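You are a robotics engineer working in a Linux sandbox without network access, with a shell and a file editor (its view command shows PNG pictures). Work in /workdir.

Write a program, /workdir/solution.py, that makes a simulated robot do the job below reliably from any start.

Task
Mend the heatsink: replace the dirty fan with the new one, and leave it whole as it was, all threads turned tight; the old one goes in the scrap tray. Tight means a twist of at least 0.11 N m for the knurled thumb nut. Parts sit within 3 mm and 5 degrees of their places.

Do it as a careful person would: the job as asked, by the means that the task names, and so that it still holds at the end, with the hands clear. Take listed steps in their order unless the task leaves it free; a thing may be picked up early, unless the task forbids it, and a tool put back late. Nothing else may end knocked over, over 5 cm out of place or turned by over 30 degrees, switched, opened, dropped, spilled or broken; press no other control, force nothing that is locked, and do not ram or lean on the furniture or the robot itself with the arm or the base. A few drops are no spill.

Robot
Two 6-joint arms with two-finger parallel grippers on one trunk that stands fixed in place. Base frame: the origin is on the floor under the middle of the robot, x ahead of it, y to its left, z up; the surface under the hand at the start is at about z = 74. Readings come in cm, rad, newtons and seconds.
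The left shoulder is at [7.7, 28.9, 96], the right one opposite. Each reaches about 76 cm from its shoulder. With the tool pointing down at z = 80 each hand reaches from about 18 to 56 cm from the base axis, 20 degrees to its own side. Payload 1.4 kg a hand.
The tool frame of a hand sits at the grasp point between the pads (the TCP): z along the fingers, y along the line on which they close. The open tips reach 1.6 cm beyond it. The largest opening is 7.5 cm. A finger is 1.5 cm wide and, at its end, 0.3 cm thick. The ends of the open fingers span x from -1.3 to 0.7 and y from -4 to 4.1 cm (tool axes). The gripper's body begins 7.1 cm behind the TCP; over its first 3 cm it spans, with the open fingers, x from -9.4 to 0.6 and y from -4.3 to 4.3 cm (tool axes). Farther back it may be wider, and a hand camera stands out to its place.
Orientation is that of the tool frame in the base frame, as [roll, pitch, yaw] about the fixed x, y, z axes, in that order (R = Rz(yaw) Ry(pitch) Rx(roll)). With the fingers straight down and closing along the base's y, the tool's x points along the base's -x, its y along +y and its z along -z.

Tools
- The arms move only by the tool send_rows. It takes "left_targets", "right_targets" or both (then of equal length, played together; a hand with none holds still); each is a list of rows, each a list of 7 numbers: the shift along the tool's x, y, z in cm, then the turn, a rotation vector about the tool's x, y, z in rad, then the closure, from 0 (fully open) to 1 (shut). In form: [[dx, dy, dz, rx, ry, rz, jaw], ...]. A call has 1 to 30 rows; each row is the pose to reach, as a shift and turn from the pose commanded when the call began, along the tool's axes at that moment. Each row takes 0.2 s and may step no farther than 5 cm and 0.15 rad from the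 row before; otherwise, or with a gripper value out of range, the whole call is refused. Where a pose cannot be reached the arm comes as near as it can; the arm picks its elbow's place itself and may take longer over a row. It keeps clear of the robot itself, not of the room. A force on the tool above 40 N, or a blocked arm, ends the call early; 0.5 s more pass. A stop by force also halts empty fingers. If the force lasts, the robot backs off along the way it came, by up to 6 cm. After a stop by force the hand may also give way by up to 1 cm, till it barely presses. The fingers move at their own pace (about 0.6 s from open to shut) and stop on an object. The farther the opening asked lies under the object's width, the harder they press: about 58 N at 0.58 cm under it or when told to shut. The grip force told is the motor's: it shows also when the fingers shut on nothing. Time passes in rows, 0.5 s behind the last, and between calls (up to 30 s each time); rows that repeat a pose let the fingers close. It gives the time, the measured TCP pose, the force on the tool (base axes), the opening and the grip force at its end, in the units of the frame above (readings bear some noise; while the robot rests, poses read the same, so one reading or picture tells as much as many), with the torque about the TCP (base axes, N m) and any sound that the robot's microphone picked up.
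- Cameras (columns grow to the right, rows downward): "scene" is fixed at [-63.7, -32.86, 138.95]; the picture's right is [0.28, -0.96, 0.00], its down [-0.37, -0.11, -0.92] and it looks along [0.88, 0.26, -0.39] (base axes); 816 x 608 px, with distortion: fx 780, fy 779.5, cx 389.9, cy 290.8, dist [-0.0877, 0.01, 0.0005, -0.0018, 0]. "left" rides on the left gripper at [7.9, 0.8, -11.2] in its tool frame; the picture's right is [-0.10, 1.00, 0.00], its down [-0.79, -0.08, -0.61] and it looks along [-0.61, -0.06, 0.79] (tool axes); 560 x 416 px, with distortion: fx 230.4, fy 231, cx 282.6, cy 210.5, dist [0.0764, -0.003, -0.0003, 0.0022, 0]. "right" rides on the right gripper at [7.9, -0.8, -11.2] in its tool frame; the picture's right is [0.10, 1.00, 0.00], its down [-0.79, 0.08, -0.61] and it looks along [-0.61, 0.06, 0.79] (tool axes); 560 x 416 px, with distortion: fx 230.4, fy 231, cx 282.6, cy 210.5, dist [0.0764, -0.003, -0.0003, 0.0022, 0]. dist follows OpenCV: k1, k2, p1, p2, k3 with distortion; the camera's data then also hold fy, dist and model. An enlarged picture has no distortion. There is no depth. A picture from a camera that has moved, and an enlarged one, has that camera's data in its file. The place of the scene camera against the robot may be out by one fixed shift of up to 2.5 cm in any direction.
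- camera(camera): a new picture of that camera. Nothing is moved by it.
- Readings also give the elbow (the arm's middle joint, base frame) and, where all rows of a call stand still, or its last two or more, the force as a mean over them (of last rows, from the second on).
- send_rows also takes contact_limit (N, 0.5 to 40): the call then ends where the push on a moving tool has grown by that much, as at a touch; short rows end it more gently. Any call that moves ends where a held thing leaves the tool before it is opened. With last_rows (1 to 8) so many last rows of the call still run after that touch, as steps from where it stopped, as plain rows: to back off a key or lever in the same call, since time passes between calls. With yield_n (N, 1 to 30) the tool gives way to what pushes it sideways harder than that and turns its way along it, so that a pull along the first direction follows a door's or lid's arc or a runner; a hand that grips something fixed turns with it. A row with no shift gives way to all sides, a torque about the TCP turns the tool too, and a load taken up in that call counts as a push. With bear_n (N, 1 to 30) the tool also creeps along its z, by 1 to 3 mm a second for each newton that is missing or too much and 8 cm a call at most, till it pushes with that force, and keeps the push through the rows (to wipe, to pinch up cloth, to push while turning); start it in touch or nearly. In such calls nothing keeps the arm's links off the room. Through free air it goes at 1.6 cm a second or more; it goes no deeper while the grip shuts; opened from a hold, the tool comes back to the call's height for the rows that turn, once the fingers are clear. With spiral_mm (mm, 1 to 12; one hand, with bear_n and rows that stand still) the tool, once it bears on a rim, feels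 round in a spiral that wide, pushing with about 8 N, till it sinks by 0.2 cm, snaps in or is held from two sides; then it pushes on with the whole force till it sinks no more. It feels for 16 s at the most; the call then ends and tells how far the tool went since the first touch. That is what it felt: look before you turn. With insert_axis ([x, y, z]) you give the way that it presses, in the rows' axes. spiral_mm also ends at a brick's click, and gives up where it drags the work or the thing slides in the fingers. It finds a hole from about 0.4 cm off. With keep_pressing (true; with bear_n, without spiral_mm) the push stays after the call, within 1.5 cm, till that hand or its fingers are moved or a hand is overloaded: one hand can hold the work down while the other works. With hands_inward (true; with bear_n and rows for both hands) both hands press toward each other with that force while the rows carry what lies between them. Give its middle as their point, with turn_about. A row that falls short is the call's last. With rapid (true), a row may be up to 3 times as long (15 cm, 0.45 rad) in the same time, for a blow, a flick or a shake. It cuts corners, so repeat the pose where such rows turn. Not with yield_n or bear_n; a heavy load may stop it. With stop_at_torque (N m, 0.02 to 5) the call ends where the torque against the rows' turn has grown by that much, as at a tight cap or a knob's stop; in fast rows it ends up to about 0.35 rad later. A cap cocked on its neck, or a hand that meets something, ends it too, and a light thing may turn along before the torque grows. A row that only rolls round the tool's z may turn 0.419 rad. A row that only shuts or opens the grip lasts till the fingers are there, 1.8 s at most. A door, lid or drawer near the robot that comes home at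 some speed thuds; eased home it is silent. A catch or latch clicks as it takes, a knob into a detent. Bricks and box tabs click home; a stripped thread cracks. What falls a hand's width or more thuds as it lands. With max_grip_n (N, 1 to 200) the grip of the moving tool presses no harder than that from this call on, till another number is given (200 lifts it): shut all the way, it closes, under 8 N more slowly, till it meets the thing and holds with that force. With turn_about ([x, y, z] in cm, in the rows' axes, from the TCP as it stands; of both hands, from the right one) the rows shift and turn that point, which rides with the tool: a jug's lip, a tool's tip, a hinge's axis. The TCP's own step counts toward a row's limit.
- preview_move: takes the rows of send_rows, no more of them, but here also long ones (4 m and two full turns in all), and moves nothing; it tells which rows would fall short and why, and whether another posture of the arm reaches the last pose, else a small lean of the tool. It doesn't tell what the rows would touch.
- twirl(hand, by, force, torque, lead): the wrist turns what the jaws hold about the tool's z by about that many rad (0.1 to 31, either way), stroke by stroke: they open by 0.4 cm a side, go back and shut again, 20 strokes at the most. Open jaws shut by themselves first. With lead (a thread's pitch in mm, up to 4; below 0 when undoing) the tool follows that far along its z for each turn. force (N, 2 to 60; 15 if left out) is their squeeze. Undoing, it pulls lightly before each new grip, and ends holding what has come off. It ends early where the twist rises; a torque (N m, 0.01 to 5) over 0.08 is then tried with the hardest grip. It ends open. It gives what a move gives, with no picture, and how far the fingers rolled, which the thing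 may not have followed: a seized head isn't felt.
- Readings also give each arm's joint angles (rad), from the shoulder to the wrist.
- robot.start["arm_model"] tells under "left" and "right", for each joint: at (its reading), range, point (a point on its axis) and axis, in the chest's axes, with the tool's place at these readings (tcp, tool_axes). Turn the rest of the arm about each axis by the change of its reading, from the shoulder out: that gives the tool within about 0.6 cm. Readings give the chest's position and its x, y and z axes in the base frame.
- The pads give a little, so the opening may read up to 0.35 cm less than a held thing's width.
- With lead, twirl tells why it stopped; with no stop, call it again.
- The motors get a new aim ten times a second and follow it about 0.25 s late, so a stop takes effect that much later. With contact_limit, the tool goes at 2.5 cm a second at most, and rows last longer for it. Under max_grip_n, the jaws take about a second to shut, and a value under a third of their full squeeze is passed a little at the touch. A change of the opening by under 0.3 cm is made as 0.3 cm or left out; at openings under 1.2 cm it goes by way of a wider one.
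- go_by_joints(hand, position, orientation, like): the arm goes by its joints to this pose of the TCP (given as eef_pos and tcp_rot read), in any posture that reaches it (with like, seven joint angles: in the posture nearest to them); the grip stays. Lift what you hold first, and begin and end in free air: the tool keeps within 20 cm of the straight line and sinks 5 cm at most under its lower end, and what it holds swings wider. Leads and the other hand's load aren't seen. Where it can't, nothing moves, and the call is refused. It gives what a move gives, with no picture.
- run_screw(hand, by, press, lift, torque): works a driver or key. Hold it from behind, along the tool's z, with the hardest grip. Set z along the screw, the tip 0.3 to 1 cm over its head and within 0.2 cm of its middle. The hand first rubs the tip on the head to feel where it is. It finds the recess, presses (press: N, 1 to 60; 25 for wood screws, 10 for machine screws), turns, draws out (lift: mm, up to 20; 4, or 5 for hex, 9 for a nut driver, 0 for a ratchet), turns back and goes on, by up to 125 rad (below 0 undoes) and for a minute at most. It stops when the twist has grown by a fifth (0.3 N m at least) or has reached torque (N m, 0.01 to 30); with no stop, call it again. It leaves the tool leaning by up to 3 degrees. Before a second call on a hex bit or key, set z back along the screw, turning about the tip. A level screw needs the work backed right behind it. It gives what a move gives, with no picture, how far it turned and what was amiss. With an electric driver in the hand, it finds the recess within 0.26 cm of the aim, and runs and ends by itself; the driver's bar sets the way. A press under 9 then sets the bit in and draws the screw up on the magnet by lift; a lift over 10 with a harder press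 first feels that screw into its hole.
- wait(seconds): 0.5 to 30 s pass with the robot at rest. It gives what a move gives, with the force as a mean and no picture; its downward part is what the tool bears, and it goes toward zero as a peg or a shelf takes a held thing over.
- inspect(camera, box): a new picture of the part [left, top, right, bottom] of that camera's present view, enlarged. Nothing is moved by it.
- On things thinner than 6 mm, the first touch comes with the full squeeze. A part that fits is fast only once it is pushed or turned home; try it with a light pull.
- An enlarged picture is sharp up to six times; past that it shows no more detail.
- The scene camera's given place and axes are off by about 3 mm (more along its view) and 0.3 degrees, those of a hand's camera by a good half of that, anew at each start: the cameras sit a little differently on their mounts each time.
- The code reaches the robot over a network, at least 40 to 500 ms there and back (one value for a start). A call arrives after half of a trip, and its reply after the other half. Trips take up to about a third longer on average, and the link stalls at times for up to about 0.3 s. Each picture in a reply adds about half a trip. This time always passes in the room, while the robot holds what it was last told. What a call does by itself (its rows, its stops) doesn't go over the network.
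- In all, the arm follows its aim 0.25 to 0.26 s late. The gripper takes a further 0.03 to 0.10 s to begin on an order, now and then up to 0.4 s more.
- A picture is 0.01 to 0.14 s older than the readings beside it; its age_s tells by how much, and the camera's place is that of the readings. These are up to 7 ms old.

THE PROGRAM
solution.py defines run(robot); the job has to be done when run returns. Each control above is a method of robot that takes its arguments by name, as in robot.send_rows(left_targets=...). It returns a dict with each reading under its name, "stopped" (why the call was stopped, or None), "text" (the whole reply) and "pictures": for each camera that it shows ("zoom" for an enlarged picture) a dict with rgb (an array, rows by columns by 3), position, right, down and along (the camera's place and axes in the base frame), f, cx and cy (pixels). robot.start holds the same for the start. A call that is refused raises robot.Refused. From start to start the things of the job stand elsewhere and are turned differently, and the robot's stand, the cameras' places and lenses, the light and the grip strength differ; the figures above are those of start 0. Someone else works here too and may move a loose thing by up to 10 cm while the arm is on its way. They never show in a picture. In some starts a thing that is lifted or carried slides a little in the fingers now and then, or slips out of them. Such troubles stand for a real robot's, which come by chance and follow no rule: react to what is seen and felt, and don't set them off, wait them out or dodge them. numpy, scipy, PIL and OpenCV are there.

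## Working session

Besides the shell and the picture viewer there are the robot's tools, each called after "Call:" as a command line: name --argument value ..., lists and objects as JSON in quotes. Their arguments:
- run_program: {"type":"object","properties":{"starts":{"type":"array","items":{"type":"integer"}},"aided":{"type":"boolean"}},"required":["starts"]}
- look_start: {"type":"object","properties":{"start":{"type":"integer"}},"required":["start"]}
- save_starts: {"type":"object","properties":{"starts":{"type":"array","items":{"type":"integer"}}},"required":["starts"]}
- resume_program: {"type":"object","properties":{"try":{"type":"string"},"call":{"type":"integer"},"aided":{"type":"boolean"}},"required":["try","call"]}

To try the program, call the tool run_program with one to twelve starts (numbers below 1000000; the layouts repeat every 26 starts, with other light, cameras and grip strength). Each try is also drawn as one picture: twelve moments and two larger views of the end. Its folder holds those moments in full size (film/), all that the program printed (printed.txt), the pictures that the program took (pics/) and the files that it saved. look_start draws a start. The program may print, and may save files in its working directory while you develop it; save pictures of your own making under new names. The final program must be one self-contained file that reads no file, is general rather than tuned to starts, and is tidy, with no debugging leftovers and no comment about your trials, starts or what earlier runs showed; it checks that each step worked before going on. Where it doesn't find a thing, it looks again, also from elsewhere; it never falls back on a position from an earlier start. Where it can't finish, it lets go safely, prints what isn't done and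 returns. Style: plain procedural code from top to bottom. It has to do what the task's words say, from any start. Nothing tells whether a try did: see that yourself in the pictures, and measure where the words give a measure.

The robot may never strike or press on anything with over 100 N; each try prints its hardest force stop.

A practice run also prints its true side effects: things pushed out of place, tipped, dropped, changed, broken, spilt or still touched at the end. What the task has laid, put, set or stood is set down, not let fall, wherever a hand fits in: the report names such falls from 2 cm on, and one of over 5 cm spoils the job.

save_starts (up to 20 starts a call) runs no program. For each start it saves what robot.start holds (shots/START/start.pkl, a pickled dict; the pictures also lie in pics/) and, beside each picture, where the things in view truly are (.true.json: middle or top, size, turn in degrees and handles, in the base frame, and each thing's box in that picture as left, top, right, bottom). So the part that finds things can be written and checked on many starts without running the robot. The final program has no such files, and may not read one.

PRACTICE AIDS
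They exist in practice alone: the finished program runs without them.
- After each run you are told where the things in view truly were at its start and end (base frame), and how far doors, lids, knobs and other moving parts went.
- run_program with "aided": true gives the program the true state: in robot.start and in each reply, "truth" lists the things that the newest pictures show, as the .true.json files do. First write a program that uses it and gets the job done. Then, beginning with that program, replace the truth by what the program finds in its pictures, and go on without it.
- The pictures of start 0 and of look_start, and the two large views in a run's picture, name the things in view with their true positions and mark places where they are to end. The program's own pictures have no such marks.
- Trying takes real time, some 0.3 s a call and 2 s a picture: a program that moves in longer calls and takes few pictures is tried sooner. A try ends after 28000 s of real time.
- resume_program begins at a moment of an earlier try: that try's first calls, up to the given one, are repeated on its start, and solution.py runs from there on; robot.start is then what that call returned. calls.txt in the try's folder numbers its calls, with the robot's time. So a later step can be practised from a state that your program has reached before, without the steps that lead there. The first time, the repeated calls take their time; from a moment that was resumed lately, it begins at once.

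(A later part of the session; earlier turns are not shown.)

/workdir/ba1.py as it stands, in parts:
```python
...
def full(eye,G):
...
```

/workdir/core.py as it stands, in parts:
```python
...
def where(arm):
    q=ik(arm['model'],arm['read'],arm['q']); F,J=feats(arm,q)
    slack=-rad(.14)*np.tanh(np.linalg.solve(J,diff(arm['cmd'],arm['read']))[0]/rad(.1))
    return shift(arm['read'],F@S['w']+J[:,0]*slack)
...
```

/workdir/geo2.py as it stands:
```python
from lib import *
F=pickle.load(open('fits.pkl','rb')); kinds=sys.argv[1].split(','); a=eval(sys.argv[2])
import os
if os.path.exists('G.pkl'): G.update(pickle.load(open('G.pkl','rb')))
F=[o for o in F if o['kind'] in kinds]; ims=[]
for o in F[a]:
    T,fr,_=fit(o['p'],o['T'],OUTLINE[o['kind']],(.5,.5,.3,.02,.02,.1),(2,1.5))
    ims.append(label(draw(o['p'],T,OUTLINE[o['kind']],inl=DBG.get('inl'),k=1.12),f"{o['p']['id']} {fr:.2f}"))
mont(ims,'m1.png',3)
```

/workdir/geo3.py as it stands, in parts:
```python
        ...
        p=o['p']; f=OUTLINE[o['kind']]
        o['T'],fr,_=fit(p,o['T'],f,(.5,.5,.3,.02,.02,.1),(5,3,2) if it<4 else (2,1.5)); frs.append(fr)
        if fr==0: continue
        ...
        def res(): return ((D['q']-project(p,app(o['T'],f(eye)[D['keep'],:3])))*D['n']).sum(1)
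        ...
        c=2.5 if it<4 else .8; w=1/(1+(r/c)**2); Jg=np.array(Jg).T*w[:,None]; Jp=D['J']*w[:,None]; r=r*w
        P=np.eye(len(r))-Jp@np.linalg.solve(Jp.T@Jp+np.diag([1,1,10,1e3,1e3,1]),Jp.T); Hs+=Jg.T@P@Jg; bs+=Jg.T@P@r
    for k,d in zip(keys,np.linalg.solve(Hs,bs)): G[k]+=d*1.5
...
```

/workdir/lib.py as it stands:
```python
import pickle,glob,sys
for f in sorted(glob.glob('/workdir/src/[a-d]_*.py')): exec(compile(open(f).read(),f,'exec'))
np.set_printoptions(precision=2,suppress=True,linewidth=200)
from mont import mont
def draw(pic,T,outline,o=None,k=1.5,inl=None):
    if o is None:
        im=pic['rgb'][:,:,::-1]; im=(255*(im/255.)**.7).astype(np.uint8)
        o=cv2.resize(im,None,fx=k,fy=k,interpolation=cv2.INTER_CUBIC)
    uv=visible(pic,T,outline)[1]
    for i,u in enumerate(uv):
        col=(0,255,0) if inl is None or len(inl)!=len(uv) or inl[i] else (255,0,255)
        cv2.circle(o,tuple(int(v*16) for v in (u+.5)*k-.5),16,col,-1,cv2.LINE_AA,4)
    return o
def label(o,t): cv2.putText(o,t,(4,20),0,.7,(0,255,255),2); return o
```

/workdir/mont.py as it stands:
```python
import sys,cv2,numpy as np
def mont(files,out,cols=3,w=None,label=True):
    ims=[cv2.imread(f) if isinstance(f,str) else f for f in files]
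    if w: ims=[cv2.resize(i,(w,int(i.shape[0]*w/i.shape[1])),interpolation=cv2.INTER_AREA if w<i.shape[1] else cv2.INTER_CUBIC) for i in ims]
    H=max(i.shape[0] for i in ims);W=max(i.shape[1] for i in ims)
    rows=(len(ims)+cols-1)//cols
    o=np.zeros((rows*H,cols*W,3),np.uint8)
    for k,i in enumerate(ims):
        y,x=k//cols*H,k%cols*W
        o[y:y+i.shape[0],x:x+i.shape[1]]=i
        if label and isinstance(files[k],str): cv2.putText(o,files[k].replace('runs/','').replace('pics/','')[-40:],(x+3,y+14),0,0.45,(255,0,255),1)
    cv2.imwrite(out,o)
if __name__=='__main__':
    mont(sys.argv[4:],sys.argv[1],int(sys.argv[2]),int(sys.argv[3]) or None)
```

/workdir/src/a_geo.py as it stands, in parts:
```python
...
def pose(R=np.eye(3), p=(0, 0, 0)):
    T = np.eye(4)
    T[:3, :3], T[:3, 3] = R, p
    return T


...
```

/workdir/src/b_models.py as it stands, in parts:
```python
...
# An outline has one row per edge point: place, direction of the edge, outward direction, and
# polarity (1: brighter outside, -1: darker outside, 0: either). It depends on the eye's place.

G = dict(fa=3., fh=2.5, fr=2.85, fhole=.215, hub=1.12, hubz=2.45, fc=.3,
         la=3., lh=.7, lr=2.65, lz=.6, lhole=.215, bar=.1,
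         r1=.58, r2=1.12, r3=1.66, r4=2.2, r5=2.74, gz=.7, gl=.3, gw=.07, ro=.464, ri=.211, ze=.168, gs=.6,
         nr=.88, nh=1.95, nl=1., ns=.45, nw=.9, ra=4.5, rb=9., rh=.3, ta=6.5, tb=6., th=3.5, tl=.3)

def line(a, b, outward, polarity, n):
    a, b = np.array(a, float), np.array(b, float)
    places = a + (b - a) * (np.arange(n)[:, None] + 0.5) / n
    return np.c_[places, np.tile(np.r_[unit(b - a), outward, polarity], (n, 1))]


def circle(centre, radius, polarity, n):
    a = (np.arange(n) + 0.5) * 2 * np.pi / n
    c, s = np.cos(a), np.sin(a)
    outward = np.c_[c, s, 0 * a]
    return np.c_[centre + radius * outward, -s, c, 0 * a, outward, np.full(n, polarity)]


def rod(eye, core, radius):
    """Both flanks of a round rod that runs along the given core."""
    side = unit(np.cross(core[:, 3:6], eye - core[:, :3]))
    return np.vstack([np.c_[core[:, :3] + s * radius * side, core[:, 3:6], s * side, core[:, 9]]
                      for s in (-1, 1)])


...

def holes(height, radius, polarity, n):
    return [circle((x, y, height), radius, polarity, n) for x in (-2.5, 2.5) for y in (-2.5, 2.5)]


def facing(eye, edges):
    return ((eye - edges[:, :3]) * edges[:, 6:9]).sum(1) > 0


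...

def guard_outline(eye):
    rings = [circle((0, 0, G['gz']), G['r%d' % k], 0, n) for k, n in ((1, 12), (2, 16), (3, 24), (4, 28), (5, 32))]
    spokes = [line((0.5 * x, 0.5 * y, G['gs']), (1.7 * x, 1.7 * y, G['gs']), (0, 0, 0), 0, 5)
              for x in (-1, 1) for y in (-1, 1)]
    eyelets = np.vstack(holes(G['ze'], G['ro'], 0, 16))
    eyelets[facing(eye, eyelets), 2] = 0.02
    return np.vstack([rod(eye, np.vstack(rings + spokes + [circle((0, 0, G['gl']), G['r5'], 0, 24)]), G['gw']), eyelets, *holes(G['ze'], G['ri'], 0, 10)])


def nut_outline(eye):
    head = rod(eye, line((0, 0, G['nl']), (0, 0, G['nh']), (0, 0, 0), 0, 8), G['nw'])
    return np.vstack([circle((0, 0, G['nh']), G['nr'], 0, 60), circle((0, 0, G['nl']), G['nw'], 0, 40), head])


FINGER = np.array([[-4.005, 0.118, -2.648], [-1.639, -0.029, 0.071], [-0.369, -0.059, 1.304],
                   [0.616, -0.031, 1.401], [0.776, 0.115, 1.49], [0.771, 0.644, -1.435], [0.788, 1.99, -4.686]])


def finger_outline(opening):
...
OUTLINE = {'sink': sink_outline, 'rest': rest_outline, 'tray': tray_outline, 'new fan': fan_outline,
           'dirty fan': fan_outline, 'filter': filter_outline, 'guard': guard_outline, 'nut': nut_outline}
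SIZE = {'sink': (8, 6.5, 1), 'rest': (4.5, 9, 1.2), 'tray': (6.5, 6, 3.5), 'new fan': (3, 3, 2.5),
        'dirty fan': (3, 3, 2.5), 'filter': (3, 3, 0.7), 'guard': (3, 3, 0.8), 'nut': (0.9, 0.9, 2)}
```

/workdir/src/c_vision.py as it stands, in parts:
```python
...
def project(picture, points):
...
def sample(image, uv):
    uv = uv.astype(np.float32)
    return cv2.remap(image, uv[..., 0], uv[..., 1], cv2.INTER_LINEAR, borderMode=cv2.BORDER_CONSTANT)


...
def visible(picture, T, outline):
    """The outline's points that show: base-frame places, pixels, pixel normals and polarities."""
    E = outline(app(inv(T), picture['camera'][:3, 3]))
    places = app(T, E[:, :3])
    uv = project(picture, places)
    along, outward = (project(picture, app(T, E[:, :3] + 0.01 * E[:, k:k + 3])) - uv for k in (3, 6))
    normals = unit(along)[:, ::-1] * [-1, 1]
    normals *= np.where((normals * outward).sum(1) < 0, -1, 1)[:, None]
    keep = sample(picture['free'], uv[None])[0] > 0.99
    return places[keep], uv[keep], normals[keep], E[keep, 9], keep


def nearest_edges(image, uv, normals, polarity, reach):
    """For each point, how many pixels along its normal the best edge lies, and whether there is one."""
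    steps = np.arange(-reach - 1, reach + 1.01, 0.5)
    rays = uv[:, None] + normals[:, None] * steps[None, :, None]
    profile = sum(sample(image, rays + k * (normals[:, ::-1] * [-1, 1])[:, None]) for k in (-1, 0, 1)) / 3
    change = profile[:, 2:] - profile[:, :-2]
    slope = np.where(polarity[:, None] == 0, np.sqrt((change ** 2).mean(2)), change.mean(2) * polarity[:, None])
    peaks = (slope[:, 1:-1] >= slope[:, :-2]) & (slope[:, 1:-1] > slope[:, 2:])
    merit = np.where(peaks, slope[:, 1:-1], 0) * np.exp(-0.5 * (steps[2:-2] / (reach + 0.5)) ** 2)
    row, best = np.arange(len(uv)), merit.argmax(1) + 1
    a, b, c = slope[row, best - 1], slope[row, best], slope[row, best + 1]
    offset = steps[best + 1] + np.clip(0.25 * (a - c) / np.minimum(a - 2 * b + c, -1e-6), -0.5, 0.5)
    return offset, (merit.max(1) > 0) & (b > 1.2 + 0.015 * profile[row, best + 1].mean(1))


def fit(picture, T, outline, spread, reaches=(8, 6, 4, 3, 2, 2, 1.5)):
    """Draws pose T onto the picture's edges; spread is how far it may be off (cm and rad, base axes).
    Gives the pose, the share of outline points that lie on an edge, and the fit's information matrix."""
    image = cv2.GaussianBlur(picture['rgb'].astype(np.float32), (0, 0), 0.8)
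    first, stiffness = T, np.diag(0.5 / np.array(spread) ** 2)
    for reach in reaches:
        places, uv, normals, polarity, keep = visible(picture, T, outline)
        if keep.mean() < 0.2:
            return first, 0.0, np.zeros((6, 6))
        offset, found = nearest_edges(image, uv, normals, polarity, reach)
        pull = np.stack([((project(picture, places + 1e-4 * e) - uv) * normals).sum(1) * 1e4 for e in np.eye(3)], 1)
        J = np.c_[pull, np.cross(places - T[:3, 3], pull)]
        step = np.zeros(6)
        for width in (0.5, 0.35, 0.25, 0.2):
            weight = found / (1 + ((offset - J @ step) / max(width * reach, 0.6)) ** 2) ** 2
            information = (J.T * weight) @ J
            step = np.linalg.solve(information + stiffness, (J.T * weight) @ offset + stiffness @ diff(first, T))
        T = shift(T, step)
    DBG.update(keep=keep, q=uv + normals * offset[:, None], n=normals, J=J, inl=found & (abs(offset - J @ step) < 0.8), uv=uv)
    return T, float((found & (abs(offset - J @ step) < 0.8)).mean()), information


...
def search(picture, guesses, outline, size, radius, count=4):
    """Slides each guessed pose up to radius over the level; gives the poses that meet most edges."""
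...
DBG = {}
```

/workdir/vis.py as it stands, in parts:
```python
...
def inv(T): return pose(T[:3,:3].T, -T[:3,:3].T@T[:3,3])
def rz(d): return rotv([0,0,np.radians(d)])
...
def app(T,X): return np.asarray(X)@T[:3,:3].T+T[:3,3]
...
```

View /workdir/m1.png

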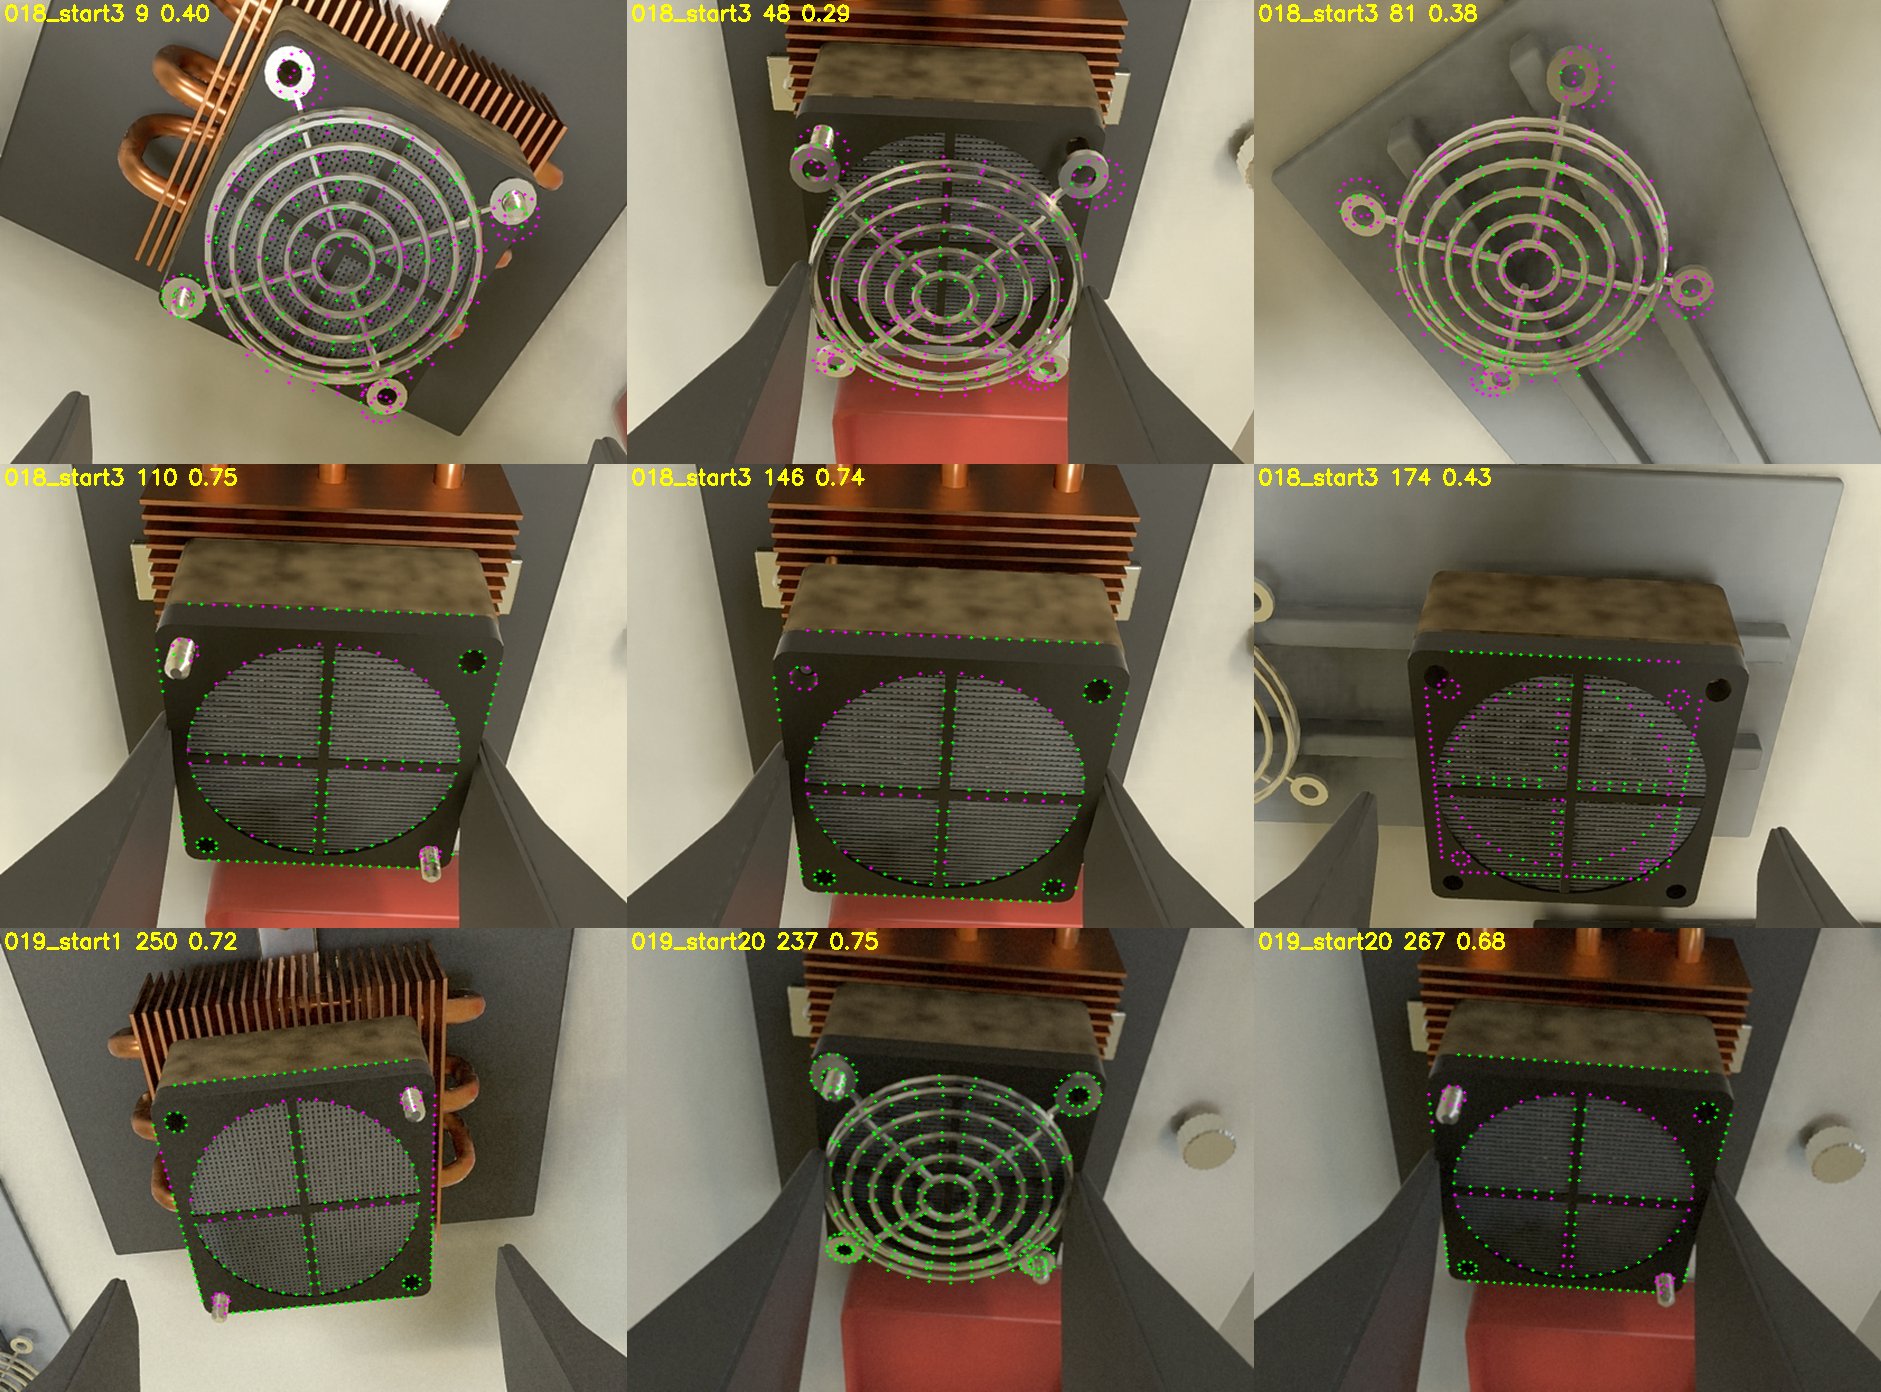

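```bash
cd /workdir; python3 - <<'E'
import re
s=open('src/b_models.py').read()
s=s.replace('''# polarity (1: brighter outside, -1: darker outside, 0: either). It depends on the eye's place.''','''# polarity (1: brighter outside, -1: darker outside, 0: either) and, for a wire, its radius.
# It depends on the eye's place.''')
s=s.replace("def line(a, b, outward, polarity, n):","def line(a, b, outward, polarity, n, wire=0):").replace("outward, polarity], (n, 1))]","outward, polarity, wire], (n, 1))]")
s=s.replace("def circle(centre, radius, polarity, n):","def circle(centre, radius, polarity, n, wire=0):").replace("np.full(n, polarity)]","np.tile((polarity, wire), (n, 1))]")
s=s.replace("core[:, 9]]","core[:, 9:]]")
s=s.replace('''def holes(height, radius, polarity, n):
    return [circle((x, y, height), radius, polarity, n) for''','''def holes(height, radius, polarity, n, wire=0):
    return [circle((x, y, height), radius, polarity, n, wire) for''')
a=s.index('def guard_outline'); b=s.index('def nut_outline')
s=s[:a]+'''def guard_outline(eye):
    rings = [circle((0, 0, G['gz']), G['r%d' % k], 0, n, G['gw']) for k, n in ((1, 16), (2, 24), (3, 32), (4, 32), (5, 32))]
    spokes = [line((0.5 * x, 0.5 * y, G['gs']), (1.7 * x, 1.7 * y, G['gs']), (x, -y, 0), 0, 10, G['gw'])
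              for x in (-1, 1) for y in (-1, 1)]
    eyelets = np.vstack(holes(G['ze'], G['ro'], 0, 16))
    eyelets[facing(eye, eyelets), 2] = 0.02
    return np.vstack([*rings, *spokes, eyelets, *holes(G['ze'], G['ri'], 0, 10)])


'''+s[b:]
open('src/b_models.py','w').write(s)
s=open('src/c_vision.py').read()
s=s.replace("E[keep, 9], keep","E[keep, 9:], keep").replace("pixel normals and polarities","pixel normals and kinds")
a=s.index('def nearest_edges'); b=s.index('    peaks = ')
s=s[:a]+'''def nearest_edges(image, uv, normals, polarity, width, reach):
    """For each point, how many pixels along its normal the best edge lies, and whether there is one.
    A wire is a pair of opposite edges, width pixels to either side."""
    steps = np.arange(-reach - 1, reach + 1.01, 0.5)
    along = (normals[:, ::-1] * [-1, 1])[:, None]
    changes = []
    for side in (-1, 1):
        rays = uv[:, None] + normals[:, None] * (steps + side * width[:, None])[..., None]
        profile = sum(sample(image, rays + k * along) for k in (-2, -1, 0, 1, 2)) / 5
        changes.append(profile[:, 2:] - profile[:, :-2])
    pair = (changes[0] * changes[1]).mean(2) * np.where(width > 0, -1, 1)[:, None]
    slope = np.where(polarity[:, None] == 0, np.sqrt(np.maximum(pair, -DBG.get('same',0)*pair)), changes[0].mean(2) * polarity[:, None])
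'''+s[b:]
s=s.replace("places, uv, normals, polarity, keep = visible","places, uv, normals, kinds, keep = visible")
s=s.replace("offset, found = nearest_edges(image, uv, normals, polarity, reach)","widths = kinds[:, 1] * picture['f'] / app(inv(picture['camera']), places)[:, 2]\n        offset, found = nearest_edges(image, uv, normals, kinds[:, 0], widths, reach)")
open('src/c_vision.py','w').write(s)
E
cat > geo4.py <<'E'
from lib import *
G.update(pickle.load(open('G.pkl','rb')))
F=pickle.load(open('fits.pkl','rb')); kind=sys.argv[1]; f=OUTLINE[kind]; rng=np.random.default_rng(0)
FF=[o for o in F if o['kind']==kind]
SP=(.5,.5,.3,.03,.03,.1)
for same in (0,.3):
  DBG['same']=same; res=[]
  for o in FF:
    p=o['p']; c=o['T'][:3,3]+rng.normal(0,.15,3); fits=[]
    for T in search(p,[pose(rz(y),c) for y in np.arange(0,90,6)],f,SIZE[kind],1.5,4): fits.append(fit(p,T,f,SP,(10,8,6,4,3,2,2,1.5))[:2])
    best=max(fits,key=lambda x:x[1]); o['T'],o['fr']=best; res.append(f"{best[1]:.2f}/{sum(x[1]>best[1]-.04 for x in fits)}")
  print(same,' '.join(res))
pickle.dump(F,open('fits.pkl','wb'))
E
python3 geo4.py guard;  python3 geo3.py guard r1,r2,r3,r4,r5,gz,ro,ri,gs .6 10 w;  python3 geo2.py guard "slice(2,None,3)"
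```

```text
0 0.81/1 0.79/1 0.79/1 0.78/1 0.80/1 0.74/1 0.77/1 0.79/1 0.78/1 0.79/1 0.77/1 0.77/2 0.80/1 0.81/1 0.84/1 0.84/1 0.81/1 0.50/1 0.81/1 0.89/1 0.84/2 0.75/2 0.82/2 0.88/1 0.63/2 0.66/2 0.64/1 0.54/1 0.60/1 0.69/1 0.67/1 0.74/2 0.78/2 0.78/2 0.79/2 0.75/1 0.49/1 0.79/1 0.81/2 0.85/2
0.3 0.83/1 0.80/1 0.78/1 0.81/1 0.80/1 0.79/1 0.83/1 0.85/1 0.83/1 0.86/2 0.83/1 0.83/1 0.85/1 0.87/2 0.90/1 0.90/2 0.88/1 0.51/1 0.86/2 0.90/1 0.84/2 0.78/2 0.84/2 0.89/1 0.65/2 0.69/2 0.69/1 0.62/1 0.68/2 0.70/1 0.71/1 0.74/2 0.79/2 0.80/2 0.82/1 0.81/1 0.62/2 0.79/1 0.81/2 0.85/2
39
[0.84 0.8  0.79 0.74 0.84 0.75 0.78 0.78 0.76 0.79 0.78 0.77 0.81 0.83 0.84 0.85 0.83 0.83 0.91 0.87 0.78 0.79 0.9  0.61 0.64 0.61 0.51 0.61 0.67 0.69 0.78 0.81 0.8  0.78 0.76 0.46 0.84 0.85 0.87] {'r1': 0.597, 'r2': 1.147, 'r3': 1.697, 'r4': 2.247, 'r5': 2.738, 'gz': 0.734, 'ro': 0.459, 'ri': 0.227, 'gs': 0.592}
```

View /workdir/m1.png

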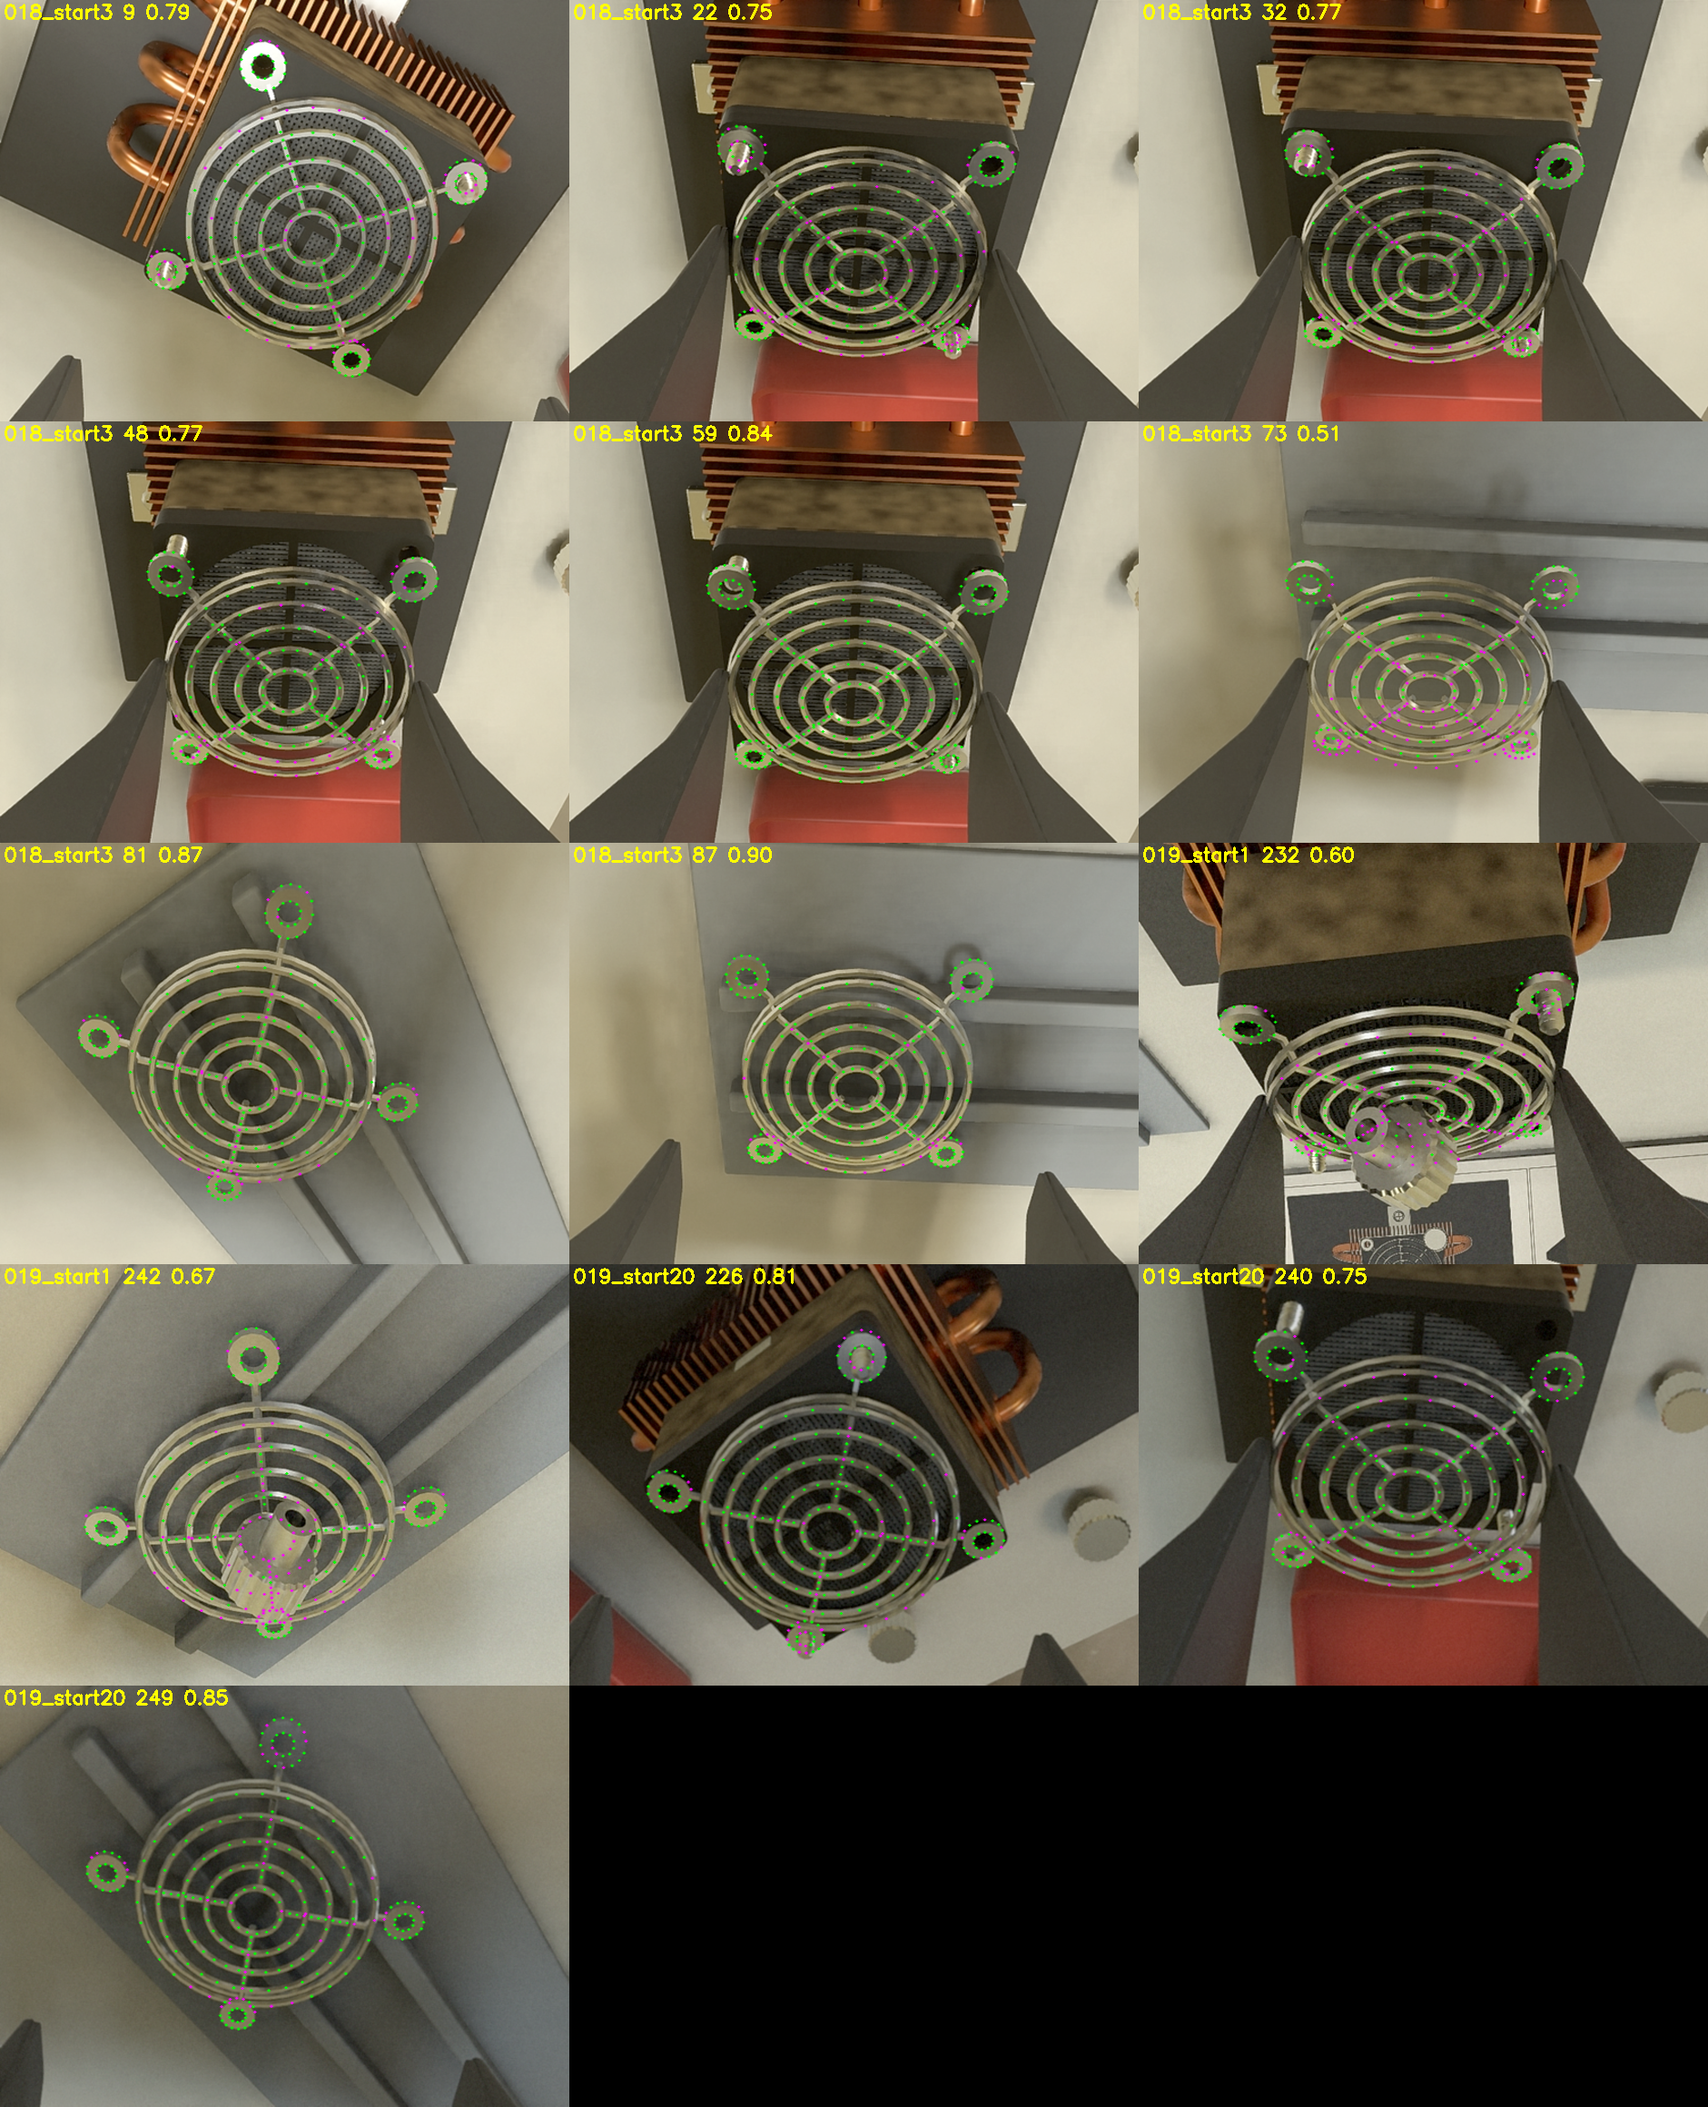

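```bash
cd /workdir; python3 - <<'E'
s=open('src/b_models.py').read()
a=s.index('def nut_outline'); b=s.index('FINGER =')
s=s[:a]+'''def nut_outline(eye):
    head = rod(eye, line((0, 0, G['nl'] + 0.1), (0, 0, G['nh'] - 0.1), (0, 0, 0), 0, 8), G['nw'])
    top, under = circle((0, 0, G['nh']), G['nr'], 0, 60), circle((0, 0, G['nl']), G['nu'], 0, 50)
    edges = np.vstack([top, under, head])
    edges[60:110][~facing(eye, under), :3] = 500
    return edges


'''+s[b:]
s=s.replace("nr=.88,","nr=.86, nu=.86,")
open('src/b_models.py','w').write(s)
E
cat > geo5.py <<'E'
from lib import *
G.update(pickle.load(open('G.pkl','rb')))
F=pickle.load(open('fits.pkl','rb')); kind='nut'; f=OUTLINE[kind]; DBG['same']=.3
for o in F:
    if o['kind']!='nut': continue
    p=o['p']
    if p['f']>720:
        k=720/p['f']; p=dict(p,rgb=cv2.resize(p['rgb'],None,fx=k,fy=k,interpolation=cv2.INTER_AREA),free=cv2.resize(p['free'],None,fx=k,fy=k,interpolation=cv2.INTER_AREA),f=720,cx=p['cx']*k,cy=p['cy']*k); o['p']=p
    c=o['T'][:3,3]
    if o['st']!='table': c=p['tool'][:3,3]-[0,0,2.65]
    fits=[fit(p,T,f,(.5,.5,.15,.01,.01,.001),(6,4,3,2,2))[:2] for T in search(p,[pose(p=c)],f,SIZE[kind],1.5,3)]
    o['T'],o['fr']=max(fits,key=lambda x:x[1])
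print(' '.join(f"{o['st'][0]}{o['fr']:.2f}" for o in F if o['kind']=='nut'))
pickle.dump(F,open('fits.pkl','wb'))
E
python3 geo5.py; sed -i 's/(.5,.5,.3,.02,.02,.1),(5,3,2)/(.5,.5,.3,.02,.02,.1) if o["kind"]!="nut" else (.5,.5,.02,.002,.002,.001),(5,3,2)/; s/np.diag(\[1,1,10,1e3,1e3,1\])/np.diag([1,1,10,1e3,1e3,1] if o["kind"]!="nut" else [1,1,1e3,1e6,1e6,1e6])/' geo3.py; python3 geo3.py nut nr,nu,nl,nw .45 10 w; python3 geo5.py;  python3 - <<'E'
from lib import *
G.update(pickle.load(open('G.pkl','rb'))); DBG['same']=.3
F=[o for o in pickle.load(open('fits.pkl','rb')) if o['kind']=='nut']; ims=[]
for o in F[::2][:30]:
    p=o['p']; T,fr,_=fit(p,o['T'],nut_outline,(.5,.5,.15,.01,.01,.001),(2,)); im=draw(p,T,nut_outline,inl=DBG['inl'],k=1.5)
    c=project(p,app(T,(0,0,1.5)))*1.5; im=cv2.getRectSubPix(im,(260,260),(float(c[0]),float(c[1]))); ims.append(label(im,f"{p['id'][-9:]} {fr:.2f}"))
mont(ims,'m1.png',6)
E
```

```text
h0.44 h0.16 t0.56 t0.86 t0.72 t0.71 h0.22 h0.26 t0.74 t0.80 t0.72 t0.76 s0.84 s0.80 s0.70 s0.79 h0.43 h0.46 h0.23 h0.22 t0.73 t0.73 t0.74 s0.76 s0.80 s0.85 s0.77 h0.12 h0.26 h0.46 h0.11 t0.05 t0.09 t0.20 t0.08 s0.84 s0.77 s0.87 s0.81 h0.48 h0.42 h0.33 h0.17 t0.77 t0.74 t0.74 t0.66 s0.76 s0.43 s0.65 s0.74 h0.20 h0.33 h0.30 h0.23 t0.83 t0.65 t0.64 t0.66
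37
[0.57 0.89 0.76 0.76 0.78 0.84 0.74 0.83 0.86 0.84 0.78 0.82 0.47 0.76 0.77 0.75 0.77 0.84 0.85 0.82 0.51 0.86 0.78 0.86 0.8  0.43 0.82 0.76 0.78 0.71 0.77 0.65 0.76 0.82 0.72 0.67 0.64] {'nr': 0.879, 'nu': 0.884, 'nl': 1.033, 'nw': 0.897}
h0.48 h0.19 t0.58 t0.88 t0.75 t0.76 h0.20 h0.22 t0.77 t0.83 t0.75 t0.80 s0.86 s0.86 s0.75 s0.81 h0.44 h0.36 h0.21 h0.20 t0.74 t0.76 t0.72 s0.77 s0.84 s0.86 s0.81 h0.11 h0.20 h0.43 h0.10 t0.10 t0.09 t0.24 t0.08 s0.85 s0.77 s0.84 s0.79 h0.50 h0.41 h0.25 h0.20 t0.80 t0.76 t0.78 t0.68 s0.77 s0.49 s0.61 s0.76 h0.20 h0.33 h0.26 h0.23 t0.79 t0.71 t0.66 t0.65
```

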